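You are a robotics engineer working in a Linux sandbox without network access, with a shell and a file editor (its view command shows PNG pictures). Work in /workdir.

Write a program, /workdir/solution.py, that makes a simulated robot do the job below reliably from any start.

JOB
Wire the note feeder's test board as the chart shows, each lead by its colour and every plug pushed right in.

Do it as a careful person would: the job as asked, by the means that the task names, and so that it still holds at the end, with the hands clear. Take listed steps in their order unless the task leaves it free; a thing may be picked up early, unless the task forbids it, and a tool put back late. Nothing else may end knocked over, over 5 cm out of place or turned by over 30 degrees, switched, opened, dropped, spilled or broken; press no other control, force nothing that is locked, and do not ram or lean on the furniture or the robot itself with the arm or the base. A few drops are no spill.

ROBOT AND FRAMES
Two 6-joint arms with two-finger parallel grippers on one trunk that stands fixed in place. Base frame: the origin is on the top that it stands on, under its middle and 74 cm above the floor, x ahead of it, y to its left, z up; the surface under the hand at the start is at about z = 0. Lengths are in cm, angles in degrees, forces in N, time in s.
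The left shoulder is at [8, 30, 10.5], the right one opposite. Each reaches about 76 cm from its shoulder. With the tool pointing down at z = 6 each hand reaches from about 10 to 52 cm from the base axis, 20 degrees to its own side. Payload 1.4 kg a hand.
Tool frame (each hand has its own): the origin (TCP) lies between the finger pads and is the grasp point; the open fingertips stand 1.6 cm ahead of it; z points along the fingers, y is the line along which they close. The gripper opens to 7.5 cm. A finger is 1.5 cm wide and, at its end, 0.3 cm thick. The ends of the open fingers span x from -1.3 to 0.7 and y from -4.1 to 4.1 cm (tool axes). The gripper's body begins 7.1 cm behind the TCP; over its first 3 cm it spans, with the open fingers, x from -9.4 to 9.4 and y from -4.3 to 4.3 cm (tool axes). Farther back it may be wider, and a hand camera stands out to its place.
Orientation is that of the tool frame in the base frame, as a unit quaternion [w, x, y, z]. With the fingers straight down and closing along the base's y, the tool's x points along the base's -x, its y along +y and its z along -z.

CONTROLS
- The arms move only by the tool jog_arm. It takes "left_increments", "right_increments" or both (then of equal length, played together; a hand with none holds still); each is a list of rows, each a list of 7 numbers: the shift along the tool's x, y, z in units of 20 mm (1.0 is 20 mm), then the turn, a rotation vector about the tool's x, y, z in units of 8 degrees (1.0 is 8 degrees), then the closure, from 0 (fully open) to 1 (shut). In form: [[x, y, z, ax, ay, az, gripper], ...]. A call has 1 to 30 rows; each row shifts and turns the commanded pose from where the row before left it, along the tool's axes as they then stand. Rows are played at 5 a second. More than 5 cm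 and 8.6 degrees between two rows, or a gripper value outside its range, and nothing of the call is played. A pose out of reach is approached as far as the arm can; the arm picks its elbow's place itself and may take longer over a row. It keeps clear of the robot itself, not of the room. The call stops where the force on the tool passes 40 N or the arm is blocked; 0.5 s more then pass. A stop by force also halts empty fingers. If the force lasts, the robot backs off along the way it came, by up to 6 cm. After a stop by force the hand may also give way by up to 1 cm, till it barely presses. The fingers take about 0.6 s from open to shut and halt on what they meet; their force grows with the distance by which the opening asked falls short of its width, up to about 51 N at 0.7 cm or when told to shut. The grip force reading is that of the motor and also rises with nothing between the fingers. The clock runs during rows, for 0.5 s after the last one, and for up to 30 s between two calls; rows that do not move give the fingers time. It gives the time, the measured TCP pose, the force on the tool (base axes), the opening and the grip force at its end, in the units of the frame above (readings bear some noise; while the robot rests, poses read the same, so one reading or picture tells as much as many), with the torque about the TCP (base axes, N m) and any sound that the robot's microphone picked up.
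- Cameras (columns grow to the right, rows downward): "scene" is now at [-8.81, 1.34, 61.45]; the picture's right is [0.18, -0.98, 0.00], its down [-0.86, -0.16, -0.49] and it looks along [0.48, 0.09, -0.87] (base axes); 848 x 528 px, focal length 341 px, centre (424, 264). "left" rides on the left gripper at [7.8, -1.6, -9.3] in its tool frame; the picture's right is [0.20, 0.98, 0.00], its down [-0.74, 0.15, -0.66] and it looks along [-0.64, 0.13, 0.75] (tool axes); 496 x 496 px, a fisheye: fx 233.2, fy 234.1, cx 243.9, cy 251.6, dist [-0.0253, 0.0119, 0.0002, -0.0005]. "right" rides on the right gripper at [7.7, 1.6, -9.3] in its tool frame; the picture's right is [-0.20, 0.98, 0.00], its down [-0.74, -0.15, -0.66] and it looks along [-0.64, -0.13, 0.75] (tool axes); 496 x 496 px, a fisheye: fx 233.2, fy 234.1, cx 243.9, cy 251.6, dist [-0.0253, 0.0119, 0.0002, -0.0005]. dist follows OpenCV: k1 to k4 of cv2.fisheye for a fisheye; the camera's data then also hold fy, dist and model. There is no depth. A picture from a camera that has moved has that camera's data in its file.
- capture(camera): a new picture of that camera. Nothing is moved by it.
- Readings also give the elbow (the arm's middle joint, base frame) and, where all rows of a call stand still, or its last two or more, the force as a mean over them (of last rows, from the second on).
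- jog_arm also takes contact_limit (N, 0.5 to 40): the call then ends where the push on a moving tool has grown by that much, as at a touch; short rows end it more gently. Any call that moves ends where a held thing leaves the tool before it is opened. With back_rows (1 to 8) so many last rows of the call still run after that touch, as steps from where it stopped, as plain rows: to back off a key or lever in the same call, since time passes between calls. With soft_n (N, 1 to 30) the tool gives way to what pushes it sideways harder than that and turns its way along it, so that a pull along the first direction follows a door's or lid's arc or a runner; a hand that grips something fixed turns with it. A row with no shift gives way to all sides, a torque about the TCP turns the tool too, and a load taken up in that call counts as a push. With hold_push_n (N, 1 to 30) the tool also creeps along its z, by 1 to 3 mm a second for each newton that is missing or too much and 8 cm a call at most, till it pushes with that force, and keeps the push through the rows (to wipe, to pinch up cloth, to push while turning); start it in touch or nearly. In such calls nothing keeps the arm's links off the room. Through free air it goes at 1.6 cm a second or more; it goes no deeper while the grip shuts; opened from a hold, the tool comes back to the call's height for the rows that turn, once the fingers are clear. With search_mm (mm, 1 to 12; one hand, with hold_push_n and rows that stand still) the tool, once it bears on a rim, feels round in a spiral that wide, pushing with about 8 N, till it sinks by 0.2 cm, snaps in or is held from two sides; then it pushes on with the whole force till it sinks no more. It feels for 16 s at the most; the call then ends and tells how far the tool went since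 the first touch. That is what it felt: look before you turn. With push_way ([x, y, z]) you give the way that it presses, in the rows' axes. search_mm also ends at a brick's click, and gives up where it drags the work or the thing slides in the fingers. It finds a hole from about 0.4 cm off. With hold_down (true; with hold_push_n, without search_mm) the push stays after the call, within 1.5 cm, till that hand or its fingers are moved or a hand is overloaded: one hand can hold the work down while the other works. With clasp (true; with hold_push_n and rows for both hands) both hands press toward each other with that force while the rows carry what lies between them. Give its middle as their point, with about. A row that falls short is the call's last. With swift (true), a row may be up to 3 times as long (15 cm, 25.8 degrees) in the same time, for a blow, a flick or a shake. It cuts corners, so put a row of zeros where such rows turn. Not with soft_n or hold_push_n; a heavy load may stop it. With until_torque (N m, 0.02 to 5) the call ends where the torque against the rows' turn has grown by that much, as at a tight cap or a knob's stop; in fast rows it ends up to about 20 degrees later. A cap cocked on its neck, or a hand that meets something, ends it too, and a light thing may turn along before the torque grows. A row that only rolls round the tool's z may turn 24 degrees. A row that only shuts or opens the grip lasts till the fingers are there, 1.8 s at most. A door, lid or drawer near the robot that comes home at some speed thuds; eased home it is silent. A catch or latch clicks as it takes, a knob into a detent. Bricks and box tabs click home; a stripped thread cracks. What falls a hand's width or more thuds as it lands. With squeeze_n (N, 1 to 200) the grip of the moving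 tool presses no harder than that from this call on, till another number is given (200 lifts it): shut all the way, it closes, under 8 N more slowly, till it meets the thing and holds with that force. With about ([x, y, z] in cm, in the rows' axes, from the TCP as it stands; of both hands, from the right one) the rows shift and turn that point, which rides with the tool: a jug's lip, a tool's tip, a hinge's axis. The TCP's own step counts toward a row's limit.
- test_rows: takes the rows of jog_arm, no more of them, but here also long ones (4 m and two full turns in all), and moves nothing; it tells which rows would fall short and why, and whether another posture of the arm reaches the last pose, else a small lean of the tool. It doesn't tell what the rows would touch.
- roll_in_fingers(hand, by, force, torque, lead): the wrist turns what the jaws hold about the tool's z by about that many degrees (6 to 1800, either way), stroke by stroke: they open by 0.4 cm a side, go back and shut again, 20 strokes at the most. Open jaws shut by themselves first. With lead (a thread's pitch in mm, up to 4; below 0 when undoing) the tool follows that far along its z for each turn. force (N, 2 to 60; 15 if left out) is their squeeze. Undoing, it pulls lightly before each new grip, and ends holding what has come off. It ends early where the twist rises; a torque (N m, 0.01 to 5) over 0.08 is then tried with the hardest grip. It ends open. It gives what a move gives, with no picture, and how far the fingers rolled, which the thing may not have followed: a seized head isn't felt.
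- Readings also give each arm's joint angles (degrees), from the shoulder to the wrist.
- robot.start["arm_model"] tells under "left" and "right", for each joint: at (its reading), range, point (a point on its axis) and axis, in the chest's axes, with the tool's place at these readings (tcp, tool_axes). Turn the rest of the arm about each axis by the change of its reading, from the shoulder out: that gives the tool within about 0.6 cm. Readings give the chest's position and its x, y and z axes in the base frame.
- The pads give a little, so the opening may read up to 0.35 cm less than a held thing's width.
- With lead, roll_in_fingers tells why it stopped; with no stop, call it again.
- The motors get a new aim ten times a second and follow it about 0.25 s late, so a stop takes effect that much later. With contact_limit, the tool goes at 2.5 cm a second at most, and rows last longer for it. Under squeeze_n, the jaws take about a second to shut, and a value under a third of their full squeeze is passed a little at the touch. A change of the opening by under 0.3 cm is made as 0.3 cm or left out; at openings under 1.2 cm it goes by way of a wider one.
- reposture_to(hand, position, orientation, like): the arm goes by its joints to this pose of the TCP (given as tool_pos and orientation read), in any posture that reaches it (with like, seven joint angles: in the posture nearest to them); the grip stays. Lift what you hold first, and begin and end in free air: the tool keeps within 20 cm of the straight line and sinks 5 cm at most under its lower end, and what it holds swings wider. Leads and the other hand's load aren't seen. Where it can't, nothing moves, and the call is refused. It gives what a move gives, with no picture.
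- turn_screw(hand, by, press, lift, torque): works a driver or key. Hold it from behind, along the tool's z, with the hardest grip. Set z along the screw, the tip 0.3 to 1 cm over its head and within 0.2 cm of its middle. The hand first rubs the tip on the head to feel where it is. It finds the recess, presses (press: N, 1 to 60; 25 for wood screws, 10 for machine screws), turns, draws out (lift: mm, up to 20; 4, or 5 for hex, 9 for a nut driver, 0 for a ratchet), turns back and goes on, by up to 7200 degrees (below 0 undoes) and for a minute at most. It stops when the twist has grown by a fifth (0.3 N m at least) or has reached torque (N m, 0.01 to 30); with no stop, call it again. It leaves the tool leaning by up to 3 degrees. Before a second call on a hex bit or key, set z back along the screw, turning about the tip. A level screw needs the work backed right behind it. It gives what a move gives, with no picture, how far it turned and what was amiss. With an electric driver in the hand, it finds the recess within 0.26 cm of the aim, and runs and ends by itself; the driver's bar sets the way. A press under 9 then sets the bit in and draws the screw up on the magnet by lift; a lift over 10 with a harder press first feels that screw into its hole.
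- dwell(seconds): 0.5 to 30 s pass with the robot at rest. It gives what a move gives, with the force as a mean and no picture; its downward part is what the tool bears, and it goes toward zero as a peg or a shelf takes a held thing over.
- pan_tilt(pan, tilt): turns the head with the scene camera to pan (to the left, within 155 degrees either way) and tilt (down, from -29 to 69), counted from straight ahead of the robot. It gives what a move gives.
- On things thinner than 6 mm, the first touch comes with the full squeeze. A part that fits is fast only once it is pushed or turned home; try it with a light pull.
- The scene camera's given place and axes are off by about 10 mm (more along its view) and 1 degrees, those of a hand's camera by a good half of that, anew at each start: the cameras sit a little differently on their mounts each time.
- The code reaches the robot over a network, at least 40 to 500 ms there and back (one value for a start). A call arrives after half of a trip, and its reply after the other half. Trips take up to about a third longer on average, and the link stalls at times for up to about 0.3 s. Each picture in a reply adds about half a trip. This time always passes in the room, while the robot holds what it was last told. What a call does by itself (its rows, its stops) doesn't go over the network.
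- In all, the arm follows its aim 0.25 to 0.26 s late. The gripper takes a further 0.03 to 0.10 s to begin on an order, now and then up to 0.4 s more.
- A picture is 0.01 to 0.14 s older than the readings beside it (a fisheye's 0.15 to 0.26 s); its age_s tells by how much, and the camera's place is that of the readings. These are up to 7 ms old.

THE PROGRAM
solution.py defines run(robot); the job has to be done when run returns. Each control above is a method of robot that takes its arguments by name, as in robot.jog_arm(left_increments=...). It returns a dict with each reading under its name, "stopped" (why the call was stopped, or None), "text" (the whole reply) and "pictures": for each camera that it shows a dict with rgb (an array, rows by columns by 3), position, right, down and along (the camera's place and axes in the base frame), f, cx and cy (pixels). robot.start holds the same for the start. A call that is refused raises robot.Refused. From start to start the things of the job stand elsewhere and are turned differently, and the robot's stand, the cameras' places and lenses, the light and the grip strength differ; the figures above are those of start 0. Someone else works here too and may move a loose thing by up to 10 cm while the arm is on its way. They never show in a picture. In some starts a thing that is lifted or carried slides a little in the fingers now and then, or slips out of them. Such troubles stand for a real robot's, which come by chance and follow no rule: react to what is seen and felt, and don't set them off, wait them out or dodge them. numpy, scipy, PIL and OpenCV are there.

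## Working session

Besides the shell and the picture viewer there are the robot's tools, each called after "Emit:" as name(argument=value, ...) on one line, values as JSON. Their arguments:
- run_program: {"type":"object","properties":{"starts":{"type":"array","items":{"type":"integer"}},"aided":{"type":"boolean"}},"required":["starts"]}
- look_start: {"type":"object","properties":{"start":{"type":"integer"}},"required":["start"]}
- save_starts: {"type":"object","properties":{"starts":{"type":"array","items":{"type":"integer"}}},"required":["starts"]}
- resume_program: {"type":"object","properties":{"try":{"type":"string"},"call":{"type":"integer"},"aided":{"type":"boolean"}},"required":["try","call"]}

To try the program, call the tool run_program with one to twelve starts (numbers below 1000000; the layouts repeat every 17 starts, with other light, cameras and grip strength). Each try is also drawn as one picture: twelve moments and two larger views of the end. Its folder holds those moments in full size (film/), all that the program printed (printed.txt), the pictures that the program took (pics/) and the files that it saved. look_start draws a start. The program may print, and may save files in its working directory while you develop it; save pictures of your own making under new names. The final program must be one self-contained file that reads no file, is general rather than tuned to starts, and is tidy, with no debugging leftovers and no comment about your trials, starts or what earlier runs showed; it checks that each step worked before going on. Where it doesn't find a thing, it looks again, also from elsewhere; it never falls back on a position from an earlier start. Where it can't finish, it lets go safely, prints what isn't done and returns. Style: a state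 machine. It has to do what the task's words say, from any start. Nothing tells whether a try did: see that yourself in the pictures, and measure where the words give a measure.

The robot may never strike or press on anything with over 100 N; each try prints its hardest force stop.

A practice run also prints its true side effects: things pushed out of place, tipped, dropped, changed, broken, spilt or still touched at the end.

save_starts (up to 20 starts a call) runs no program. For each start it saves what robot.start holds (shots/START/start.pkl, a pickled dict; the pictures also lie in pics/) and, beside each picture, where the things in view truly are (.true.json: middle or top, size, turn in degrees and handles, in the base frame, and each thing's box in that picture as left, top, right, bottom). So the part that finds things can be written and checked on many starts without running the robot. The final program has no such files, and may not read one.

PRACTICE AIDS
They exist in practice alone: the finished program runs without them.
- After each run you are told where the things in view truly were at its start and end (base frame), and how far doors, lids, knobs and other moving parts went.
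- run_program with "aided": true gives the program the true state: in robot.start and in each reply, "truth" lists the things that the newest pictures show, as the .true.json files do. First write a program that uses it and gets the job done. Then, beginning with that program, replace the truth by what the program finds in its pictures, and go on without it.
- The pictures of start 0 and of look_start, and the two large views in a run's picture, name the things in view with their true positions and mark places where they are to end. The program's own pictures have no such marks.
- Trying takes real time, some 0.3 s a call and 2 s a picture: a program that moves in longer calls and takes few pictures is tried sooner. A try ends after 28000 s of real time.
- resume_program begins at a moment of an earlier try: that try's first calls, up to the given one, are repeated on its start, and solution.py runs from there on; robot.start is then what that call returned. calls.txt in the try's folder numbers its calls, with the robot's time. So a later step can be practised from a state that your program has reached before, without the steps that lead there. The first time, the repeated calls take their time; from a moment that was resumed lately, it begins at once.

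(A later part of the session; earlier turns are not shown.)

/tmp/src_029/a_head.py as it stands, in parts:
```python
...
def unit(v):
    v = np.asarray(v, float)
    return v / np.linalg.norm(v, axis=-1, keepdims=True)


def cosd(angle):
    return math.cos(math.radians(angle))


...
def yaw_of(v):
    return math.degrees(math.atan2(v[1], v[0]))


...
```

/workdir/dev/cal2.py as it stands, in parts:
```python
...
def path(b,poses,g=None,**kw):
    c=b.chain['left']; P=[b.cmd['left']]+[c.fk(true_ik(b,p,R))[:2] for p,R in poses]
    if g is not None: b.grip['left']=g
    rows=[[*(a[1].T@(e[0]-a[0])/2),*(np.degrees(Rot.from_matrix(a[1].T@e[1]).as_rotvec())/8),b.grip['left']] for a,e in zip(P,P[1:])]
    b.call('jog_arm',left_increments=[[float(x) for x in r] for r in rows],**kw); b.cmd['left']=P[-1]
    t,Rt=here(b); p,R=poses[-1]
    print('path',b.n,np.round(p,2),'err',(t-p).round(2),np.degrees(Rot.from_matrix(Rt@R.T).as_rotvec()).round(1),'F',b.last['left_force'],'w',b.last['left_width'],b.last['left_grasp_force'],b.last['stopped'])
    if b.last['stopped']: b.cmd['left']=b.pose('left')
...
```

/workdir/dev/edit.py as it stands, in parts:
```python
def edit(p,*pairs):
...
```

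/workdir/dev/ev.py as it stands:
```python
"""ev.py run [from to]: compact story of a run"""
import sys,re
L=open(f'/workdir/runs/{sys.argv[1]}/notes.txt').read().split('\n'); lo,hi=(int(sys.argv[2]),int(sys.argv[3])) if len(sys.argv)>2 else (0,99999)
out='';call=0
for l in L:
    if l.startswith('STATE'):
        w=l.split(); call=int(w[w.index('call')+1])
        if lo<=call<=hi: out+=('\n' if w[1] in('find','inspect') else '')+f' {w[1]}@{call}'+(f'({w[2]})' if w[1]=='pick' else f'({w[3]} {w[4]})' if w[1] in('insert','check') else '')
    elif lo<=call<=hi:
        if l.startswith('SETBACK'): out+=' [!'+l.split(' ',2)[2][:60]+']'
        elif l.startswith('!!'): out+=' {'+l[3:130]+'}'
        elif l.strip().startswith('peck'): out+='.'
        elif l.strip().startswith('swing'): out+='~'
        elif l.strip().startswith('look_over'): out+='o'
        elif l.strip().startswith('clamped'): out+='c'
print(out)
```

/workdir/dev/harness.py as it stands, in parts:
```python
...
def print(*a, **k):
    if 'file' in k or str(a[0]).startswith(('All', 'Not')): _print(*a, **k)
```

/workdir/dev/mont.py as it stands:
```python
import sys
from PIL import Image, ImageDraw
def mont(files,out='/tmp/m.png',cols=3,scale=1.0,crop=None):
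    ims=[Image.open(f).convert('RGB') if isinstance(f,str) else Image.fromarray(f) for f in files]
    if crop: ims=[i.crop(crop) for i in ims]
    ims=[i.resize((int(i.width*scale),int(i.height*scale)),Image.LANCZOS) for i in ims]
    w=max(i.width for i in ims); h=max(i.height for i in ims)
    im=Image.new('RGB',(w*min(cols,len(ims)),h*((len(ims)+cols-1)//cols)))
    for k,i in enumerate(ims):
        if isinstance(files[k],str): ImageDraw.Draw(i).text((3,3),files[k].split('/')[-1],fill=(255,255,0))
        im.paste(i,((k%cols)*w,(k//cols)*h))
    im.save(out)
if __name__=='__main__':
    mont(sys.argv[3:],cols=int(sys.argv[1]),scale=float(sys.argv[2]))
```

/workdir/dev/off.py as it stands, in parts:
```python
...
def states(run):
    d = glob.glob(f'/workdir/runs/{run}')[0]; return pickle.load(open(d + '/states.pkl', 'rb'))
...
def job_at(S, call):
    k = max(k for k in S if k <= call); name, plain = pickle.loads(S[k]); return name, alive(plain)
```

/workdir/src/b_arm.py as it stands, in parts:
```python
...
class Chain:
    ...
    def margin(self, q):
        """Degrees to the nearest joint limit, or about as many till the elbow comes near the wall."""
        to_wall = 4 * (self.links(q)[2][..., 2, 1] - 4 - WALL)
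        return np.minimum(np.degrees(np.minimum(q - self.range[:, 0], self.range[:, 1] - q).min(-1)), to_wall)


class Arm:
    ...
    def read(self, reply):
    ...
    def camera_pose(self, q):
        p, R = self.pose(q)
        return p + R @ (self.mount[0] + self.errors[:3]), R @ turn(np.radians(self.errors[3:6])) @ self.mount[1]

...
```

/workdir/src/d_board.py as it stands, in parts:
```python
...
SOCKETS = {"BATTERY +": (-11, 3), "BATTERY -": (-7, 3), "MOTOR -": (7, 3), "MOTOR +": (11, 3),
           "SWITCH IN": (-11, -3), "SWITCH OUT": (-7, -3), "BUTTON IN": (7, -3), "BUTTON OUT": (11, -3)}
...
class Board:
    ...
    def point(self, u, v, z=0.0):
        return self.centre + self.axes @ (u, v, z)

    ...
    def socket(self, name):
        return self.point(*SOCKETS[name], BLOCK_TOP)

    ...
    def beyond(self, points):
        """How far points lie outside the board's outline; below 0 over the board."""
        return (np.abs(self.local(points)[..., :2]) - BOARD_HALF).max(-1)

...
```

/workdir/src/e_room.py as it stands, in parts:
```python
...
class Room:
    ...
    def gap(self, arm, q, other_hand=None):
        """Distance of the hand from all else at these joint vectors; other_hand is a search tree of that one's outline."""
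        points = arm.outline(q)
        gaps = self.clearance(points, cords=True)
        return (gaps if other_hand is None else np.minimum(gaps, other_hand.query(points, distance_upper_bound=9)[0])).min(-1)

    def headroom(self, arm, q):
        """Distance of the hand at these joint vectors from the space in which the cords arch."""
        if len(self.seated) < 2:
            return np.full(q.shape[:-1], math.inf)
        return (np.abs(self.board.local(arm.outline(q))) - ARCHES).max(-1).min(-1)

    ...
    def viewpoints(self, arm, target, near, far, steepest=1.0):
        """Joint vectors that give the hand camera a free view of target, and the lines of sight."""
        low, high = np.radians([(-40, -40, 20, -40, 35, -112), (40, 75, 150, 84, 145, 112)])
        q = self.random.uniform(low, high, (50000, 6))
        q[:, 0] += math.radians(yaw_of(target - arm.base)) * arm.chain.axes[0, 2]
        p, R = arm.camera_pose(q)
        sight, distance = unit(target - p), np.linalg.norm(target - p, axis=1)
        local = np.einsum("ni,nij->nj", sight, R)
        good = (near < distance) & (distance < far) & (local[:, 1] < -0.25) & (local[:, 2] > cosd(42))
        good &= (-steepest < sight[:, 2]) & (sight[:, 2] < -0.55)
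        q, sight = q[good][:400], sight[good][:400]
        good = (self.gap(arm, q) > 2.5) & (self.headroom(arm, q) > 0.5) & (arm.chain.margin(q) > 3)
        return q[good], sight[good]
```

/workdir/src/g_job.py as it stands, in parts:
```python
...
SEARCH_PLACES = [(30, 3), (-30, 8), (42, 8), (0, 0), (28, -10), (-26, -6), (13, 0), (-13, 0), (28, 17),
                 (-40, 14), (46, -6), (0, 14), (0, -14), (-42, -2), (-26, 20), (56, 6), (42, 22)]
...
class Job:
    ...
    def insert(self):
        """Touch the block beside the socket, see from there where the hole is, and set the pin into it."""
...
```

```bash
cd /workdir && sed -n 340,680p src/g_job.py
```

```text
        return (holding(self.left.load, centre, axis, -np.sign(self.left.load.axis[0]) * side),
                holding(REAR_GRASP, centre, axis, -side), holding(PIN_GRASP, centre, axis, up))

    def handover_fits(self, *station):
        arms, backs, spares = (self.left, self.left, self.right), (5, 5, 8), (4, 10, 12)
        for arm, (p, R), grasp, back, spare in zip(arms, self.handover_poses(*station), (None, REAR_GRASP, None), backs, spares):
            near, far = arm.solve(p, R, margin=spare), arm.solve(p - back * R[:, 2], R, margin=spare / 2)
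            if near is None or far is None or self.room.gap(arm, near) < 2 or self.room.cord_slack(arm, near, grasp) < 0:
                return False
        return True

    def present(self):
        """Hold the pin out to the right hand."""
        room, left = self.room, self.left
        if not pin_is_free(left.load):
            return self.fetch
        self.bring_trailing_end(1)
        wish = np.minimum(room.board.point(26, 5, 20), (33, math.inf, math.inf))
        if room.leash is not None:
            wish = at_height(room.leash + 14 * unit(at_height(wish - room.leash, 0)), 24)
            if at_height(left.pose()[0] - room.leash, 0) @ (wish - room.leash) < 0:
                room.travel(left, self.lifted(room.leash + 18 * UP, roll=0.0), speed=12.0, rest=0)
        for offset in sorted(room.random.normal(0, 1.3, (1200, 5)), key=np.linalg.norm):
            centre = wish + offset[:3] * (5, 5, 2)
            axis = heading(yaw_of(centre - left.base) - 57 + 10 * offset[3])
            up = turn(axis * math.radians(48 + 8 * offset[4])) @ UP
            if self.handover_fits(centre, axis, up):
                self.station = centre, axis, up
                note("  station", centre, yaw_of(axis), up, offset)  #D
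                room.travel(left, left.posture(*self.handover_poses(*self.station)[0]), speed=10.0, rest=3)
                return self.clamp
        return self.fetch

    def clamp(self):
        """Take the pin with the right hand."""
        left, right = self.left, self.right
        self.check_load(left)
        if not pin_is_free(left.load):
            return self.fetch
        held = left.load.out_of(*left.pose())
        closing = np.cross(left.pose()[1][:, 1], held.axis)
        closing *= np.sign(closing @ self.station[2])
        plug = held.copy().loosen(0.3, 2)
        note("    left belief", plug.centre, plug.axis, "truth", true_plug(self, plug))  #D

        def pose(back):
            return holding(PIN_GRASP, plug.centre, plug.axis, closing, back)

        right.opening = 2.2
        self.room.travel(right, right.posture(*pose(8)), speed=18.0, rest=0)
        for back in (4.0, 1.8):
            right.settle(*pose(back), within=0.3)
            plug = observe(right.look(), self.colour, plug.loosen(0.08, 1), left.solids()) or plug
            note("    right belief", plug.centre, plug.axis)  #D
        back = 0.0
        for _ in range(3):
            right.grip(1.6)
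            right.settle(*pose(back))
            right.look()  #D
            right.grip(0.0)
            note("    clamped", right.width, right.force, left.force)  #D
            if PIN_WIDTHS[0] < right.width < PIN_WIDTHS[1]:
                right.load = PIN_GRASP.copy()
                self.plug = held.loosen(0.2, 4).square_to(right.pose()[1][:, 1])
                return self.regrasp
            back += 0.5 if right.width > PIN_WIDTHS[1] else -0.35
        right.grip(2.2)
        raise Setback("the right hand does not get hold of the pin")

    def regrasp(self):
        """Let go with the left hand and take the body again from behind."""
        left, right, plug = self.left, self.right, self.plug.copy()
        up = right.pose()[1][:, 1]
        left.let_go(2.8, 5.0)
        self.again = self.regrasp

        def pose(grasp, back):
            return holding(grasp, plug.centre, plug.axis, -np.cross(up, plug.axis), back)

        for grasp, back in ((top_grasp(1, 20), 4.5), (REAR_GRASP, 4.0), (REAR_GRASP, 1.5)):
            if back > 3:
                self.room.travel(left, left.posture(*pose(grasp, back)), rest=3)
            else:
                left.settle(*pose(grasp, back), within=0.2)
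            plug = self.sight(left, plug.loosen(0.1, 2).square_to(up), right.solids())
        left.settle(*pose(REAR_GRASP, 0))
        self.take_body(left, plug)
        self.again = self.approach
        self.park(right, withdraw=True)
        self.check_load(left)
        return self.approach

    # ---- plugging in

    def upright(self, tip, grasp=None, back=0.0):
        """The left hand's pose with the held pin pointing down at this point."""
        return holding(grasp or self.left.load, tip + PLUG_TIP * UP, -UP, self.closing, back)

    def choose_side(self, hole, grasp):
        """Choose from which side the left hand works at this socket: with room for it, and a view of the hole."""
        room, left, options = self.room, self.left, []
        far_end = next((point for point in (room.leash, self.trailing) if point is not None), hole)
        cord = at_height(far_end - hole, 0) / max(1.0, math.dist(far_end, hole))
        for yaw in range(0, 360, 10):
            self.closing = np.cross(heading(yaw), UP)
            deep = left.solve(*self.upright(hole - PIN_LENGTH * UP, grasp), margin=12)
            high = left.solve(*self.upright(hole + 4 * UP, grasp), margin=3)
            if deep is not None and high is not None and room.cord_slack(left, high, left.load) > 0:
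                p, R = left.pose(deep)
                points = p + hand_points(2.4) @ R.T
                gap = min(room.clearance(points, but=self.socket).min(), (room.fixed_clearance(points).min() - 2) / 3)
                sight = np.linspace(hole, left.camera_pose(deep)[0] + PIN_LENGTH * UP, 20)[3:]
                score = (min(gap, 1.0) + 3 * min(room.clearance(sight, but=self.socket).min(), 1.0)
                         + 0.3 * min(room.cord_slack(left, np.linspace(left.q, high, 20), left.load).min(), 0.0)
                         - 0.5 * heading(yaw) @ cord + min(left.chain.margin(high), 16) / 20
                         + 0.15 * min(room.headroom(left, deep) + 8, 0.0)
                         - sum(ramp(self.closing @ tried, 0.7, 0.9) for tried in self.sides_tried))
                if gap > 0.3:
                    options.append((score, self.closing))
        if not options:
            raise Setback(f"the left hand cannot get at socket {self.socket}")
        self.closing = max(options, key=lambda option: option[0])[1]
        self.sides_tried.append(self.closing)

    def approach(self):
        """Bring the pin over its socket: from above the arches, or in low so that a loose end stays out on the table."""
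        room, left = self.room, self.left
        free = [name for name in self.wiring[self.colour] if name not in room.seated]
        self.socket = min(free, key=lambda name: SOCKETS[name][0] - SOCKETS[name][1])
        hole = room.board.socket(self.socket)
        self.bring_trailing_end(np.sign(SOCKETS[self.socket][0]))
        self.choose_side(hole, left.load)
        if math.dist(left.pose()[0][:2], hole[:2]) > 10:
            if self.trailing is None:
                entry = left.aloft(*self.upright(at_height(hole, ARCHES[2] + 3)))
            else:
                entry = left.solve(*self.upright(hole + 11 * unit(at_height(self.trailing - hole, 0)) + 4 * UP))
            if entry is not None:
                room.travel(left, entry, speed=10.0, rest=0)
        note("  approach", yaw_of(np.cross(UP, self.closing)) - room.board.yaw, np.degrees(left.posture(*self.upright(hole + 4 * UP))))  #D
        room.travel(left, left.posture(*self.upright(hole + 4 * UP)), speed=10.0, rest=3)
        return self.insert

    def insert(self):
        """Touch the block beside the socket, see from there where the hole is, and set the pin into it."""
        left, board = self.left, self.room.board
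        view = self.check_load(left)
        if self.room.follow_board(view):
            raise Setback("the board has been moved")
        ring = find_ring(view, board.socket(self.socket), 1.2)
        if ring is None:
            raise Setback(f"socket {self.socket} is not seen where it was")
        hole = self.hole = view.hit(ring, BLOCK_TOP)
        note("    hole", hole - board.socket(self.socket))  #D
        away = unit(at_height(hole - view.p, 0))
        aim = hole + board.axes @ (math.copysign(0.8, away @ board.axes[:, 0]), 0.4 * away @ board.axes[:, 1], 0)
        if self.peck(aim) > 0.4:
            raise Setback(f"the pin met nothing beside socket {self.socket}")
        drift = self.see_miss(level=True) - (aim - hole)
        for along, across in PECKS:
            aim = hole + along * away + across * np.cross(UP, away) - drift
            if self.peck(aim) > 0.25:
                return self.seat
            drift += 0.55 * (self.see_miss() - (aim - hole) - drift)
        raise Setback(f"the pin does not enter socket {self.socket}")

    def peck(self, aim):
        """Lower the pin lightly on this point, each joint coming the same way each time; gives how deep it got."""
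        left = self.left
        high, low, deep = (left.need(*self.upright(aim + z * UP)) for z in (1.6, 0.6, -0.4))
        way = np.where(deep - high > math.radians(-0.2), 1, -1)
        lag = way * (JOINT_FRICTION + JOINT_PLAY)
        start = low - way * np.maximum(abs(low - high), math.radians(1.3))
        path = [high - lag, start - lag, start - lag, low + lag, deep + lag, deep + lag + left.give(deep, -2.5 * UP)]
        if not left.follow(path, speed=3.0, rest=2):
            raise Setback(f"the left arm was stopped over socket {self.socket}")
        note("    peck", aim - self.hole, "depth", BLOCK_TOP - left.place(left.load.tip)[2], left.force, "truth", true_tip(self))  #D
        return BLOCK_TOP - left.place(left.load.tip)[2]

    def see_miss(self, level=False):
        """By how much the pin, standing on the block, is seen to miss the hole; level takes its length from that."""
        left = self.left
        view = left.look()
        seen = observe(view, self.colour, left.load.copy().loosen(0.1, 3).out_of(*left.pose()))
        if seen is None or seen.axis[2] > -cosd(9):
            raise Setback("the plug is not seen upright over its socket")
        tip, ring = view.hit(view.project(seen.tip), BLOCK_TOP), find_ring(view, self.hole, 0.4)
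        if level:
            seen.centre += tip - seen.tip
            left.load = seen.into(*left.pose())
        note("    miss", tip - (self.hole if ring is None else view.hit(ring, BLOCK_TOP)), ring is not None, "tilt", np.degrees(seen.axis[:2]), "truth", true_tip(self))  #D
        return tip - (self.hole if ring is None else view.hit(ring, BLOCK_TOP))

    def push(self):
        """Push the held plug down, a little harder row by row, and ease off; gives how far it went."""
        left = self.left
        start = left.place(left.load.tip)
        hole = at_height(start, BLOCK_TOP)
        mouth = left.need(*self.upright(hole))
        for force in range(6, 46, 4):
            depth = min(BLOCK_TOP - left.place(left.load.tip)[2] + 0.3, PIN_LENGTH + 0.1)
            q = left.need(*self.upright(hole - depth * UP))
            moved = left.follow([left.lead(q, mouth) + left.give(q, -force * UP)], speed=3.0)
            note("    push", force, moved, left.place(left.load.tip) - hole, left.force)  #D
            if not moved or left.force[2] > FIRM_PUSH:
                break
        left.follow([left.reading], speed=3.0, rest=2)
        note("    eased", left.place(left.load.tip) - hole, left.force, "advance", start[2] - left.place(left.load.tip)[2])  #D
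        return start[2] - left.place(left.load.tip)[2]

    def seat(self):
        """Push the plug home, letting it right itself between pushes, till it goes no farther."""
        left = self.left
        self.push()
        self.room.seated[self.socket], self.unchecked, self.sides_tried = self.todo.pop(0), list(SOCKETS), []
        if self.trailing is not None:
            self.lying[self.colour] = [Plug(self.hole + 21 * unit(self.trailing - self.hole), UP)]
        for _ in range(3):
            plug = Plug(left.place(left.load.centre), -UP)
            left.grip(1.8)
            left.look()  #D
            note("    truth", true_tip(self))  #D
            self.take_body(left, plug)
            if self.push() < 0.17:
                break
        left.let_go()
        return self.check

    def unseat(self):
        """Put the socket in work back on the list."""
        self.todo.insert(0, self.room.seated.pop(self.socket))
        self.home.discard(self.socket)
        self.lying[self.colour] = [Plug(self.hole, UP)]
        self.room.leash = self.room.anchor(self.colour)

    def standing(self, view):
        """The plug that this view shows standing in the socket in work, or None."""
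        block = self.hole + box((-1, 1), (-1, 1), (-2, -0.15))
        belief = Plug(self.hole + (PLUG_FACE + 0.3) * UP, -UP, 0.06, 1).loosen(0.4, 0, UP)
        plug = observe(view, self.colour, belief, [block])
        return plug if plug and plug.quality > 0.18 else None

    def views_of_socket(self):
        """Slanting pictures of the socket in work: from where the left hand is, then from other sides."""
        left = self.left
        sight = self.hole - left.camera_pose(left.q)[0]
        if np.linalg.norm(sight) < 32 and -0.85 < unit(sight)[2] < -0.4:
            left.wait()
            yield left.look()
        left.rise(CLEAR_HEIGHT)
        for q in self.room.viewpoints(left, self.hole, 17, 30, steepest=0.82)[0][:4]:
            self.room.travel(left, q, rest=3)
            yield left.look()

    def check(self):
        """See whether the plug is right in; one that stands proud is pushed again, one that is gone is sought."""
        gaps = []
        for view in self.views_of_socket():
            plug = self.standing(view)
            note("    check", view.tag, self.socket, plug and (plug.at(PLUG_FACE) - self.hole, plug.quality), "truth", true_tip(self))  #D
            if plug:
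                self.plug = plug
                gaps.append(plug.at(PLUG_FACE)[2] - BLOCK_TOP)
                if np.mean(gaps) < HOME_GAPS[self.socket in self.home]:
                    self.home.add(self.socket)
                    self.failures = 0
                    self.left.rise(CLEAR_HEIGHT)
                    return self.find
            elif self.room.follow_board(view):
                self.hole = self.room.board.socket(self.socket)
                return self.check
            elif find_ring(view, self.hole, 0.5, least=0.85) is not None:
                gaps = []
                break
        if not gaps:
            self.unseat()
            raise Setback(f"no plug is seen standing in socket {self.socket}")
        self.home.discard(self.socket)
        self.retakes[self.socket] += 1
        return self.retake if self.retakes[self.socket] < 3 else self.find

    def retake(self):
        """Take hold again of a plug that stands part way in."""
        left, plug = self.left, self.plug
        self.choose_side(self.hole, REAR_GRASP)
        left.opening = 2.4
        self.room.travel(left, left.posture(*self.upright(plug.tip, REAR_GRASP, 4.0)), rest=3)
        for back in (1.5, 0.0):
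            plug = self.sight(left, plug.loosen(0.08, 1))
            left.settle(*self.upright(plug.tip, REAR_GRASP, back), within=0.12)
        self.take_body(left, plug)
        self.unseat()
        self.again = self.approach
        return self.seat

    def inspect(self):
        """When all is in, look once more at each plug."""
        if not self.unchecked:
            return None
        self.socket = self.unchecked.pop()
        self.colour, self.hole = self.room.seated[self.socket], self.room.board.socket(self.socket)
        self.room.leash = self.trailing = None
        return self.check

    # ---- when a step has failed, and at the end

    def clear_hands(self, keeper=None):
        for arm in (self.right, self.left):
            if arm is not keeper:
                self.park(arm, withdraw=True)

    def recover(self):
        """Part the hands; try the step again with the plug in hand, or lay it down and begin anew."""
        for arm in (self.left, self.right):
            arm.wait()
        keeper = self.keeper()
        self.clear_hands(keeper)
        if keeper is None:
            return self.survey if self.todo is None else self.find
        keeper.rise(CORD_TOP + 2)
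        return self.again if self.failures % 2 else self.fetch

    def finish(self):
        """Leave the hands empty and clear, and tell what is not done."""
        for step in (self.recover, self.fetch, self.clear_hands):
            try:
                step()
            except (Setback, self.robot.Refused) as trouble:
                print(f"finish: {trouble}")
        missing = [name for name in SOCKETS if name not in self.home]
        print(f"Not done: no plug was seen right in at {', '.join(missing)}." if missing else "All eight plugs are in.")


def run(robot):
    Job(robot).run()
```

```bash
cd /workdir && cat dev/t45.py; cat dev/off.py; cat dev/story.sh; cat dev/build.sh
```

```text
"""t45.py runs: check views: standing quality, ring score, truth"""
exec(open('/workdir/dev/off.py').read())
import re
def ring_score(view, where, reach=0.5):
    step, half = 0.04, 0.88
    radius = np.linalg.norm(level_grid(np.zeros(3), half, step), axis=-1)
    pattern = ramp(radius, RING_RADIUS - 0.06, RING_RADIUS + 0.06).astype(np.float32)
    green = view.level(view.rgb[..., 1].astype(np.float32), where, reach + half, step)
    return cv2.matchTemplate(green, pattern, cv2.TM_CCOEFF_NORMED).max()
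for run in sys.argv[1:]:
    A,V,log,B,TB=posed(run); S=states(run); N=open(f'/workdir/runs/{run}/notes.txt').read(); V={v.call:v for v in V}
    for m in re.finditer(r'    check (\d+) (\w+ \S+) (.*) truth (.*)',N):
        c=int(m.group(1)); v=V[c]; _,j=job_at(S,c-1); 
        if j.socket!=m.group(2): continue
        block = j.hole + box((-1, 1), (-1, 1), (-2, -0.15))
        belief = Plug(j.hole + (PLUG_FACE + 0.3) * UP, -UP, 0.06, 1).loosen(0.4, 0, UP)
        p=observe(v,j.colour,belief,[block])
        print(run[4:],c,j.colour,j.socket,'q %.2f gap %.2f'%((p.quality,p.at(PLUG_FACE)[2]-BLOCK_TOP) if p else (0,0)),'ring %.2f'%ring_score(v,j.hole),m.group(4)[7:40])
        v.cache.clear()
"""offline helpers: load sources and logs"""
import glob, pickle, os, sys, json
from PIL import Image, ImageDraw
for _f in sorted(glob.glob('/workdir/src/[a-z]_*.py')): exec(compile(open(_f).read(), _f, 'exec'))
from mont import mont
def note(*a): pass
def keep_fit(*a): pass
def keep_cand(*a): pass
np.set_printoptions(suppress=True, linewidth=170, precision=2)
def truth(r, name): return [t for t in r.get('truth', []) if name in t['name']]
def loadlog(run):
    d = glob.glob(f'/workdir/runs/{run}')[0]
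    log = pickle.load(open(d + '/log.pkl', 'rb'))
    files = {c: sorted(glob.glob(f'{d}/pics/*_{c}.png'), key=lambda f: int(os.path.basename(f).split('_')[0])) for c in ('left', 'right', 'scene')}
    for c in files:
        P = [r['pictures'][c] for n, kw, r in log if c in r.get('pictures', {})]
        assert len(P) <= len(files[c]), (c, len(P), len(files[c]))
        for p, f in zip(P, files[c][len(files[c]) - len(P):]):
            if 'rgb' not in p: p['rgb'] = cv2.imread(f)[..., ::-1].copy()
    return log
class Fake:
    def __init__(s, start): s.start = start
def replay(run):
    log = loadlog(run); rob = Fake(log[0][2]); A = {h: Arm(rob, h) for h in ('left', 'right')}; V = []
    for i, (n, kw, r) in enumerate(log):
        if 'left_tool_pos' in r:
            for a in A.values(): a.read(r)
        if n == 'capture':
            c = kw['camera']; v = View(r['pictures'][c], A.get(c)); v.cam = c; v.truth = r.get('truth', []); v.call = i; v.raw = r['pictures'][c]; V.append(v)
    return A, V, log
def show(a, g=0.8): return ((np.asarray(a) / 255.) ** g * 255).astype(np.uint8)
def draw(v, plugs, size=110, zoom=4, g=0.7, centre=None, img=None):
    c = v.project(plugs[0].centre if centre is None else centre).round().astype(int); h = size // 2
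    src = show(v.rgb, g) if img is None else np.repeat(np.uint8(img * 255)[..., None], 3, 2)
    pad = cv2.copyMakeBorder(src, 300, 300, 300, 300, cv2.BORDER_CONSTANT); c = np.clip(c, -200, 700)
    im = cv2.resize(pad[c[1] + 300 - h:c[1] + 300 + h, c[0] + 300 - h:c[0] + 300 + h], None, fx=zoom, fy=zoom, interpolation=cv2.INTER_CUBIC)
    for P, col in zip(plugs, [(0, 255, 0), (255, 0, 255), (0, 255, 255), (255, 255, 255)] * 3):
        pts = outline(v, np.r_[P.centre, P.axis][None])[0][0]; ok = getattr(P, 'seen', np.ones(len(pts), bool))
        for x, o in zip((v.project(pts) - c + h + 0.5) * zoom - 0.5, ok): cv2.circle(im, tuple(x.round().astype(int)), 1, col if o else (90, 90, 255), -1)
    return np.ascontiguousarray(np.rot90(im, 2))
import zlib
def states(run):
    d = glob.glob(f'/workdir/runs/{run}')[0]; return pickle.load(open(d + '/states.pkl', 'rb'))
def posed(run):
    """views of a state-machine run with that run's last calibration"""
    A, V, log = replay(run); S = states(run); name, plain = pickle.loads(S[max(S)]); j = plain[1]
    for h in A: A[h].errors = j[h][1]['errors']
    b = j['room'][1]['board'][1]; B = Board(*b['centre'][:2], b['yaw'])
    for v in V:
        v.tag = v.call
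        if v.arm: v.update(); v.cache.pop('clear', None)
    t = truth(log[0][2], 'board'); TB = Board(*t[0]['centre'][:2], t[0]['yaw']) if t else None
    return A, V, log, B, TB
def alive(x):
    if isinstance(x, tuple) and x and isinstance(x[0], str) and x[0].startswith('$'):
        if x[0] in ('$robot', '$method'): return x
        o = object.__new__(globals()[x[0][1:]]); vars(o).update({k: alive(v) for k, v in x[1].items()}); return o
    if isinstance(x, dict): return {k: alive(v) for k, v in x.items()}
    if isinstance(x, (list, tuple)): return type(x)(alive(v) for v in x)
    return x
def job_at(S, call):
    k = max(k for k in S if k <= call); name, plain = pickle.loads(S[k]); return name, alive(plain)
#!/bin/bash
# story.sh NNN : setbacks and board moves of each start of a run
cd /workdir
for r in $(ls runs | grep ^$1); do echo "== $r"; python3 dev/ev.py $r | sed -E 's/ (present|clamp|regrasp|approach|seat|find|recover|inspect|survey|calibrate|plan)@[0-9]+//g' | grep -a '\[!\|{\|retake\|fetch' | cut -c1-${2:-300}; done
python3 dev/drag.py $(ls runs | grep ^$1) | grep -B1 MOVED
#!/bin/bash
# build.sh clean : the program alone;  build.sh [python lines...] : with the development harness
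cd /workdir
if [ "$1" = clean ]; then cat src/[a-z]_*.py | grep -v '#D$' > solution.py; else cat src/[a-z]_*.py dev/harness.py > solution.py; for l in "$@"; do echo "$l" >> solution.py; done; fi
python3 -c "import ast;ast.parse(open('/workdir/solution.py').read())"
```

```bash
cd /workdir && cat > dev/t46.py <<'EOF'
exec(open('/workdir/dev/off.py').read())
import time
for run in sys.argv[1:]:
    S=states(run); name,j=job_at(S,max(S))
    room=j.room; room.arms=(j.left,j.right)
    room.random=np.random.default_rng(0)
    print(run, room.board.centre, len(room.seated))
    t=time.time()
    print(' check', [len(room.viewpoints(j.left, room.board.socket(n),17,30,steepest=0.82)[0]) for n in SOCKETS], time.time()-t)
    print(' check34', [len(room.viewpoints(j.left, room.board.socket(n),17,34,steepest=0.82)[0]) for n in SOCKETS])
    out=[]
    for u,v in SEARCH_PLACES:
        place=room.board.point(u,v); r=[]
        for arm in (j.left,j.right):
            q,s=room.viewpoints(arm,place,19,29 if room.board.beyond(place)>0 else 36)
            r.append((int((s[:,2]<-0.9).sum()),int((s[:,2]<-0.7).sum())))
        out.append(((u,v),r))
    for o in out: print('  ',o)
EOF
python3 dev/t46.py 030_start0 030_start8 030_start13 2>&1 | head -80
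```

```text
030_start0 [24.63 29.08  0.  ] 8
 check [15, 8, 6, 11, 3, 1, 3, 9] 2.005964756011963
 check34 [13, 3, 6, 12, 5, 3, 3, 3]
   ((30, 3), [(27, 68), (54, 150)])
   ((-30, 8), [(42, 125), (0, 0)])
   ((42, 8), [(21, 88), (96, 196)])
   ((0, 0), [(8, 10), (3, 18)])
   ((28, -10), [(20, 40), (33, 66)])
   ((-26, -6), [(46, 107), (0, 0)])
   ((13, 0), [(27, 43), (16, 117)])
   ((-13, 0), [(15, 30), (0, 2)])
   ((28, 17), [(30, 88), (29, 113)])
   ((-40, 14), [(17, 102), (0, 0)])
   ((46, -6), [(13, 49), (48, 78)])
   ((0, 14), [(23, 35), (1, 2)])
   ((0, -14), [(0, 0), (0, 2)])
   ((-42, -2), [(27, 120), (0, 0)])
   ((-26, 20), [(25, 84), (0, 0)])
   ((56, 6), [(6, 26), (39, 82)])
   ((42, 22), [(9, 45), (31, 111)])
030_start8 [32.21 30.06  0.  ] 8
 check [26, 14, 19, 28, 16, 19, 8, 24] 2.1891705989837646
 check34 [45, 45, 24, 50, 34, 18, 19, 20]
   ((30, 3), [(30, 90), (44, 134)])
   ((-30, 8), [(29, 93), (0, 0)])
   ((42, 8), [(20, 86), (74, 196)])
   ((0, 0), [(22, 42), (1, 11)])
   ((28, -10), [(33, 63), (32, 77)])
   ((-26, -6), [(32, 94), (0, 0)])
   ((13, 0), [(31, 72), (14, 121)])
   ((-13, 0), [(39, 84), (0, 0)])
   ((28, 17), [(23, 80), (16, 89)])
   ((-40, 14), [(7, 43), (0, 0)])
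   ((46, -6), [(21, 65), (48, 67)])
   ((0, 14), [(12, 16), (0, 0)])
   ((0, -14), [(1, 1), (1, 1)])
   ((-42, -2), [(28, 110), (0, 0)])
   ((-26, 20), [(10, 41), (0, 0)])
   ((56, 6), [(8, 31), (31, 91)])
   ((42, 22), [(4, 40), (22, 84)])
030_start13 [33.79 31.48  0.  ] 8
 check [21, 15, 15, 34, 13, 11, 18, 37] 2.0993001461029053
 check34 [43, 43, 47, 67, 21, 19, 37, 43]
   ((30, 3), [(19, 77), (16, 98)])
   ((-30, 8), [(34, 111), (0, 0)])
   ((42, 8), [(6, 43), (22, 80)])
   ((0, 0), [(13, 39), (0, 15)])
   ((28, -10), [(29, 93), (34, 115)])
   ((-26, -6), [(39, 111), (0, 0)])
   ((13, 0), [(28, 90), (9, 98)])
   ((-13, 0), [(39, 79), (0, 1)])
   ((28, 17), [(6, 31), (2, 21)])
   ((-40, 14), [(19, 96), (0, 0)])
   ((46, -6), [(12, 85), (39, 132)])
   ((0, 14), [(10, 17), (0, 0)])
   ((0, -14), [(6, 11), (0, 8)])
   ((-42, -2), [(35, 137), (0, 0)])
   ((-26, 20), [(18, 75), (0, 0)])
   ((56, 6), [(2, 19), (11, 61)])
   ((42, 22), [(0, 10), (0, 21)])
```

```bash
cd /workdir && python3 - <<'EOF'
import sys
sys.path.insert(0,'/workdir/dev'); from edit import edit
edit('e_room.py',(('        low, high = np.radians([(-40','        return q[good], sight[good]\n'),
'''        low, high = np.radians([(-40, -40, 20, -40, 35, -112), (40, 75, 150, 84, 145, 112)])
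        postures, sights = np.empty((0, 6)), np.empty((0, 3))
        for _ in range(5):
            q = self.random.uniform(low, high, (50000, 6))
            q[:, 0] += math.radians(yaw_of(target - arm.base)) * arm.chain.axes[0, 2]
            p, R = arm.camera_pose(q)
            sight, distance = unit(target - p), np.linalg.norm(target - p, axis=1)
            local = np.einsum("ni,nij->nj", sight, R)
            good = (near < distance) & (distance < far) & (local[:, 1] < -0.25) & (local[:, 2] > cosd(42))
            good &= (-steepest < sight[:, 2]) & (sight[:, 2] < -0.55)
            q, sight = q[good][:400], sight[good][:400]
            good = (self.gap(arm, q) > 2.5) & (self.headroom(arm, q) > 0.5) & (arm.chain.margin(q) > 3)
            postures, sights = np.vstack([postures, q[good]]), np.vstack([sights, sight[good]])
            if len(postures) > 20:
                break
        return postures, sights
'''))
EOF
sed -n 145,170p src/e_room.py; cat dev/edit.py; python3 dev/t46.py 030_start0 2>&1 | head -3
```

```text
            via = self.route(arm, goal, gap, headroom)
            if via is not None:
                return arm.go(goal, via, **options)
        raise Setback(f"no free way for the {arm.name} arm")

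    def viewpoints(self, arm, target, near, far, steepest=1.0):
        """Joint vectors that give the hand camera a free view of target, and the lines of sight."""
        low, high = np.radians([(-40, -40, 20, -40, 35, -112), (40, 75, 150, 84, 145, 112)])
        postures, sights = np.empty((0, 6)), np.empty((0, 3))
        for _ in range(5):
            q = self.random.uniform(low, high, (50000, 6))
            q[:, 0] += math.radians(yaw_of(target - arm.base)) * arm.chain.axes[0, 2]
            p, R = arm.camera_pose(q)
            sight, distance = unit(target - p), np.linalg.norm(target - p, axis=1)
            local = np.einsum("ni,nij->nj", sight, R)
            good = (near < distance) & (distance < far) & (local[:, 1] < -0.25) & (local[:, 2] > cosd(42))
            good &= (-steepest < sight[:, 2]) & (sight[:, 2] < -0.55)
            q, sight = q[good][:400], sight[good][:400]
            good = (self.gap(arm, q) > 2.5) & (self.headroom(arm, q) > 0.5) & (arm.chain.margin(q) > 3)
            postures, sights = np.vstack([postures, q[good]]), np.vstack([sights, sight[good]])
            if len(postures) > 20:
                break
        return postures, sights
        return q[good], sight[good]


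def edit(p,*pairs):
    p='/workdir/src/'+p; s=open(p).read()
    for a,b in pairs:
        if isinstance(a,tuple):
            i=s.index(a[0]); j=s.index(a[1],i); s=s[:i]+b+s[j:]
        else:
            assert s.count(a)==1,(p,a,s.count(a)); s=s.replace(a,b)
    open(p,'w').write(s)
030_start0 [24.63 29.08  0.  ] 8
 check [25, 25, 24, 28, 20, 5, 10, 23] 8.063125848770142
 check34 [23, 25, 25, 24, 22, 4, 7, 20]
```

```bash
cd /workdir && python3 - <<'EOF'
import sys
sys.path.insert(0,'/workdir/dev'); from edit import edit
edit('e_room.py',('        return postures, sights\n        return q[good], sight[good]\n','        return postures, sights\n'))
EOF
bash dev/build.sh
```

```text
(no output)
```

Emit:
run_program(starts=[2,3,4,5,6,7], aided=true)

```text
start 2: the program ran to its end; ended at 1784 s after 927 calls; force stops 0; side effects: none; picture: runs/031_start2/film.png
truly, at the start (base frame, cm): red lead middle [29.1, 7.1, 0.3]; red plug middle [38.8, 8.1, 0.6], turned 73.0 degrees; red plug middle [38.3, 4.1, 0.6], turned -85.0 degrees; yellow lead middle [27.2, -2.1, 0.3]; yellow plug middle [36.6, 0.6, 0.6], turned 83.0 degrees; yellow plug middle [36.9, -3.4, 0.6], turned -74.0 degrees; blue lead middle [41.1, 59.9, 0.3]; blue plug middle [43.9, 69.3, 0.6], turned 140.0 degrees; blue plug middle [47.4, 67.3, 0.6], turned -17.0 degrees; black lead middle [28.2, -12.6, 0.3]; black plug middle [37.1, -8.5, 0.6], turned 92.0 degrees; black plug middle [38.0, -12.4, 0.6], turned -65.0 degrees; test board middle [30.6, 32.2, 3.0], turned -97.0 degrees; wiring chart middle [59.9, 34.1, 13.3], turned -84.0 degrees
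truly, at the end (base frame, cm): red lead middle [31.6, 44.2, 9.0]; red plug middle [34.9, 42.7, 5.8], turned 108.0 degrees; red plug middle [29.0, 43.5, 5.8], turned 166.0 degrees; yellow lead middle [26.1, 32.1, 12.4]; yellow plug middle [28.5, 39.5, 5.8], turned 82.0 degrees; yellow plug middle [26.8, 25.6, 5.8], turned -133.0 degrees; blue lead middle [28.2, 24.7, 11.4]; blue plug middle [32.2, 20.9, 5.8], turned -89.0 degrees; blue plug middle [26.3, 21.6, 5.8], turned -130.0 degrees; black lead middle [32.1, 31.7, 12.4]; black plug middle [34.4, 38.7, 5.8], turned 89.0 degrees; black plug middle [32.8, 24.9, 5.8], turned -113.0 degrees; test board middle [30.6, 32.2, 3.0], turned -97.0 degrees; wiring chart middle [59.9, 34.1, 13.3], turned -84.0 degrees; yellow t-shirt middle [46.6, 87.8, 3.2], its own corners (two of the hem, then the upper outer ends) [[47.0, 79.9, 0.1], [46.2, 87.1, 0.1], [56.4, 92.7, 0.1], [38.9, 82.3, 0.1]], the middle of its top edge [48.8, 96.2, 0.5], 20% lying open
All eight plugs are in.

start 3: the program ran to its end; ended at 466 s after 273 calls; force stops 0; side effects: none; picture: runs/031_start3/film.png
truly, at the start (base frame, cm): red lead middle [26.6, 5.8, 0.3]; red plug middle [35.9, 8.9, 0.6], turned 85.0 degrees; red plug middle [36.4, 4.9, 0.6], turned -79.0 degrees; yellow lead middle [26.8, 0.5, 0.3]; yellow plug middle [36.6, 1.0, 0.6], turned 78.0 degrees; yellow plug middle [35.9, -3.0, 0.6], turned -90.0 degrees; blue lead middle [40.7, 55.1, 0.3]; blue plug middle [41.2, 64.9, 0.6], turned 158.0 degrees; blue plug middle [45.1, 63.9, 0.6], turned 3.0 degrees; black lead middle [38.0, -10.7, 0.3]; black plug middle [44.7, -3.6, 0.6], turned 114.0 degrees; black plug middle [47.0, -6.8, 0.6], turned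 -43.0 degrees; test board middle [30.9, 32.2, 3.1], turned -88.0 degrees; wiring chart middle [61.3, 26.3, 13.3], turned -90.0 degrees
truly, at the end (base frame, cm): red lead middle [34.2, -1.8, 0.3]; red plug middle [36.7, 8.7, 0.6], turned 144.0 degrees; red plug middle [42.9, 3.1, 0.6], turned 136.0 degrees; yellow lead middle [22.6, 41.7, 7.0]; yellow plug middle [24.1, 32.9, 3.7], turned 24.0 degrees; yellow plug middle [27.6, 39.1, 5.9], turned 93.0 degrees; blue lead middle [40.7, 55.1, 0.3]; blue plug middle [41.2, 64.9, 0.6], turned 24.0 degrees; blue plug middle [45.1, 63.9, 0.6], turned 94.0 degrees; black lead middle [38.0, -10.7, 0.3]; black plug middle [44.7, -3.6, 0.6], turned 114.0 degrees; black plug middle [47.0, -6.8, 0.6], turned -43.0 degrees; test board middle [30.9, 32.2, 3.1], turned -88.0 degrees; yellow t-shirt middle [46.6, 87.8, 3.2], its own corners (two of the hem, then the upper outer ends) [[47.0, 79.9, 0.1], [46.2, 87.1, 0.1], [56.4, 92.7, 0.1], [38.9, 82.3, 0.1]], the middle of its top edge [48.8, 96.2, 0.5], 20% lying open
Not done: no plug was seen right in at BATTERY +, BATTERY -, MOTOR -, MOTOR +, SWITCH IN, BUTTON IN, BUTTON OUT.

start 4: the program ran to its end; ended at 2046 s after 1040 calls; force stops 4, the hardest at 40 N; side effects: none; picture: runs/031_start4/film.png
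truly, at the start (base frame, cm): red lead middle [26.3, 6.3, 0.3]; red plug middle [36.0, 7.5, 0.6], turned 74.0 degrees; red plug middle [35.7, 3.5, 0.6], turned -84.0 degrees; yellow lead middle [28.2, -1.7, 0.3]; yellow plug middle [37.7, 0.5, 0.6], turned 80.0 degrees; yellow plug middle [37.8, -3.5, 0.6], turned -78.0 degrees; blue lead middle [48.4, 62.1, 0.3]; blue plug middle [41.4, 68.9, 0.6], turned -157.0 degrees; blue plug middle [44.7, 71.1, 0.6], turned 46.0 degrees; black lead middle [34.5, -10.3, 0.3]; black plug middle [43.8, -7.3, 0.6], turned 85.0 degrees; black plug middle [44.2, -11.3, 0.6], turned -72.0 degrees; test board middle [31.4, 31.5, 3.0], turned -97.0 degrees; wiring chart middle [59.5, 27.5, 13.3], turned -84.0 degrees
truly, at the end (base frame, cm): red lead middle [32.1, 42.2, 8.8]; red plug middle [35.5, 41.9, 5.8], turned 104.0 degrees; red plug middle [29.5, 42.7, 5.8], turned 158.0 degrees; yellow lead middle [26.5, 32.0, 12.1]; yellow plug middle [28.9, 38.8, 5.8], turned 93.0 degrees; yellow plug middle [26.9, 24.9, 5.8], turned -128.0 degrees; blue lead middle [29.2, 23.9, 10.7]; blue plug middle [32.2, 20.1, 5.8], turned -22.0 degrees; blue plug middle [26.3, 21.0, 5.8], turned -78.0 degrees; black lead middle [31.6, 30.9, 10.3]; black plug middle [34.9, 37.9, 5.8], turned 90.0 degrees; black plug middle [32.8, 24.1, 5.8], turned -137.0 degrees; test board middle [30.9, 31.4, 3.0], turned -98.0 degrees; wiring chart middle [59.5, 27.5, 13.3], turned -84.0 degrees; yellow t-shirt middle [46.6, 87.8, 3.2], its own corners (two of the hem, then the upper outer ends) [[47.0, 79.9, 0.1], [46.2, 87.1, 0.1], [56.4, 92.7, 0.1], [38.9, 82.3, 0.1]], the middle of its top edge [48.8, 96.2, 0.5], 20% lying open
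All eight plugs are in.

start 5: the program ran to its end; ended at 2161 s after 1205 calls; force stops 0; side effects: none; picture: runs/031_start5/film.png
truly, at the start (base frame, cm): red lead middle [23.9, 8.1, 0.3]; red plug middle [33.6, 7.9, 0.6], turned 66.0 degrees; red plug middle [32.7, 4.0, 0.6], turned -92.0 degrees; yellow lead middle [22.9, -1.4, 0.3]; yellow plug middle [32.5, 0.5, 0.6], turned 80.0 degrees; yellow plug middle [32.5, -3.5, 0.6], turned -88.0 degrees; blue lead middle [38.8, 49.7, 0.3]; blue plug middle [34.4, 58.5, 0.6], turned 175.0 degrees; blue plug middle [38.3, 59.3, 0.6], turned 19.0 degrees; black lead middle [22.3, -6.4, 0.3]; black plug middle [31.3, -10.0, 0.6], turned 52.0 degrees; black plug middle [29.1, -13.4, 0.6], turned -109.0 degrees; wiring chart middle [53.9, 30.0, 13.3], turned -95.0 degrees; test board middle [24.9, 32.5, 3.1], turned -94.0 degrees
truly, at the end (base frame, cm): red lead middle [28.4, 40.5, 12.7]; red plug middle [22.9, 38.1, 5.8], turned 128.0 degrees; red plug middle [28.8, 37.2, 5.8], turned 47.0 degrees; yellow lead middle [18.2, 27.8, 6.8]; yellow plug middle [22.3, 34.1, 5.8], turned 78.0 degrees; yellow plug middle [20.3, 20.3, 5.8], turned -107.0 degrees; blue lead middle [23.4, 18.6, 11.8]; blue plug middle [25.6, 15.4, 5.8], turned -161.0 degrees; blue plug middle [19.7, 16.3, 5.8], turned -99.0 degrees; black lead middle [27.7, 19.8, 6.2]; black plug middle [28.2, 33.2, 5.8], turned 78.0 degrees; black plug middle [27.3, 7.1, 1.0], turned -86.0 degrees; test board middle [24.3, 26.8, 3.0], turned -98.0 degrees; wiring chart middle [53.9, 30.0, 13.3], turned -95.0 degrees; yellow t-shirt middle [41.6, 87.8, 3.2], its own corners (two of the hem, then the upper outer ends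) [[42.0, 79.9, 0.1], [41.2, 87.1, 0.1], [51.4, 92.7, 0.1], [33.9, 82.3, 0.1]], the middle of its top edge [43.8, 96.2, 0.5], 20% lying open
Not done: no plug was seen right in at MOTOR -.

start 6: the program ran to its end; ended at 3531 s after 1635 calls; force stops 0; side effects: fd board was pushed out of place; fd board is still touched; fd red lead is still touched; picture: runs/031_start6/film.png
truly, at the start (base frame, cm): red lead middle [28.3, 4.3, 0.3]; red plug middle [37.1, 8.5, 0.6], turned 94.0 degrees; red plug middle [38.1, 4.6, 0.6], turned -64.0 degrees; yellow lead middle [29.9, -2.0, 0.3]; yellow plug middle [39.2, 0.8, 0.6], turned 84.0 degrees; yellow plug middle [39.5, -3.2, 0.6], turned -75.0 degrees; blue lead middle [40.2, 61.8, 0.3]; blue plug middle [37.6, 71.2, 0.6], turned 173.0 degrees; blue plug middle [41.6, 71.4, 0.6], turned 15.0 degrees; black lead middle [26.6, -9.7, 0.3]; black plug middle [36.2, -8.3, 0.6], turned 76.0 degrees; black plug middle [36.0, -12.3, 0.6], turned -83.0 degrees; test board middle [30.5, 31.1, 3.0], turned -85.0 degrees; wiring chart middle [60.2, 29.9, 13.3], turned -85.0 degrees
truly, at the end (base frame, cm): red lead middle [4.6, 42.1, 7.7]; red plug middle [-2.0, 51.3, 0.9], turned -1.0 degrees; yellow lead middle [33.1, 47.6, 5.5]; yellow plug middle [28.0, 37.3, 0.9], turned -67.0 degrees; blue lead middle [31.4, 1.7, 0.9]; blue plug middle [29.8, 6.1, 0.7], turned -98.0 degrees; blue plug middle [34.5, 7.2, 0.6], turned 73.0 degrees; test board middle [20.1, 51.7, 5.7], turned 58.0 degrees
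Not done: no plug was seen right in at MOTOR +, SWITCH IN, BUTTON OUT.

start 7: the program ran to its end; ended at 2344 s after 1176 calls; force stops 2, the hardest at 43 N; side effects: none; picture: runs/031_start7/film.png
truly, at the start (base frame, cm): red lead middle [26.0, 5.7, 0.4]; red plug middle [34.8, 10.0, 0.6], turned 92.0 degrees; red plug middle [35.7, 6.1, 0.6], turned -73.0 degrees; yellow lead middle [26.2, 0.6, 0.3]; yellow plug middle [36.0, 1.0, 0.6], turned 76.0 degrees; yellow plug middle [35.3, -2.9, 0.6], turned -89.0 degrees; blue lead middle [41.8, 48.2, 0.3]; blue plug middle [37.0, 56.7, 0.6], turned 2.0 degrees; blue plug middle [40.8, 58.0, 0.6], turned 156.0 degrees; black lead middle [37.3, -11.8, 0.3]; black plug middle [46.6, -8.9, 0.6], turned 84.0 degrees; black plug middle [47.0, -12.9, 0.6], turned -73.0 degrees; test board middle [32.3, 32.4, 3.1], turned -97.0 degrees; wiring chart middle [61.0, 30.3, 13.3], turned -91.0 degrees
truly, at the end (base frame, cm): red lead middle [34.7, 46.1, 9.1]; red plug middle [29.8, 44.0, 5.8], turned 125.0 degrees; red plug middle [35.8, 43.5, 5.8], turned -76.0 degrees; yellow lead middle [32.1, 33.6, 7.4]; yellow plug middle [29.4, 40.0, 5.8], turned 82.0 degrees; yellow plug middle [28.2, 26.1, 5.8], turned -2.0 degrees; blue lead middle [31.2, 24.0, 10.4]; blue plug middle [33.8, 21.6, 5.8], turned -79.0 degrees; blue plug middle [27.8, 22.1, 5.8], turned -114.0 degrees; black lead middle [38.7, 31.4, 11.1]; black plug middle [35.4, 39.5, 5.8], turned 7.0 degrees; black plug middle [34.2, 25.6, 5.8], turned -5.0 degrees; test board middle [31.8, 32.8, 3.0], turned -95.0 degrees; yellow t-shirt middle [46.6, 87.8, 3.2], its own corners (two of the hem, then the upper outer ends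) [[47.0, 79.9, 0.1], [46.2, 87.1, 0.1], [56.4, 92.7, 0.1], [38.9, 82.3, 0.1]], the middle of its top edge [48.8, 96.2, 0.5], 20% lying open
All eight plugs are in.
```

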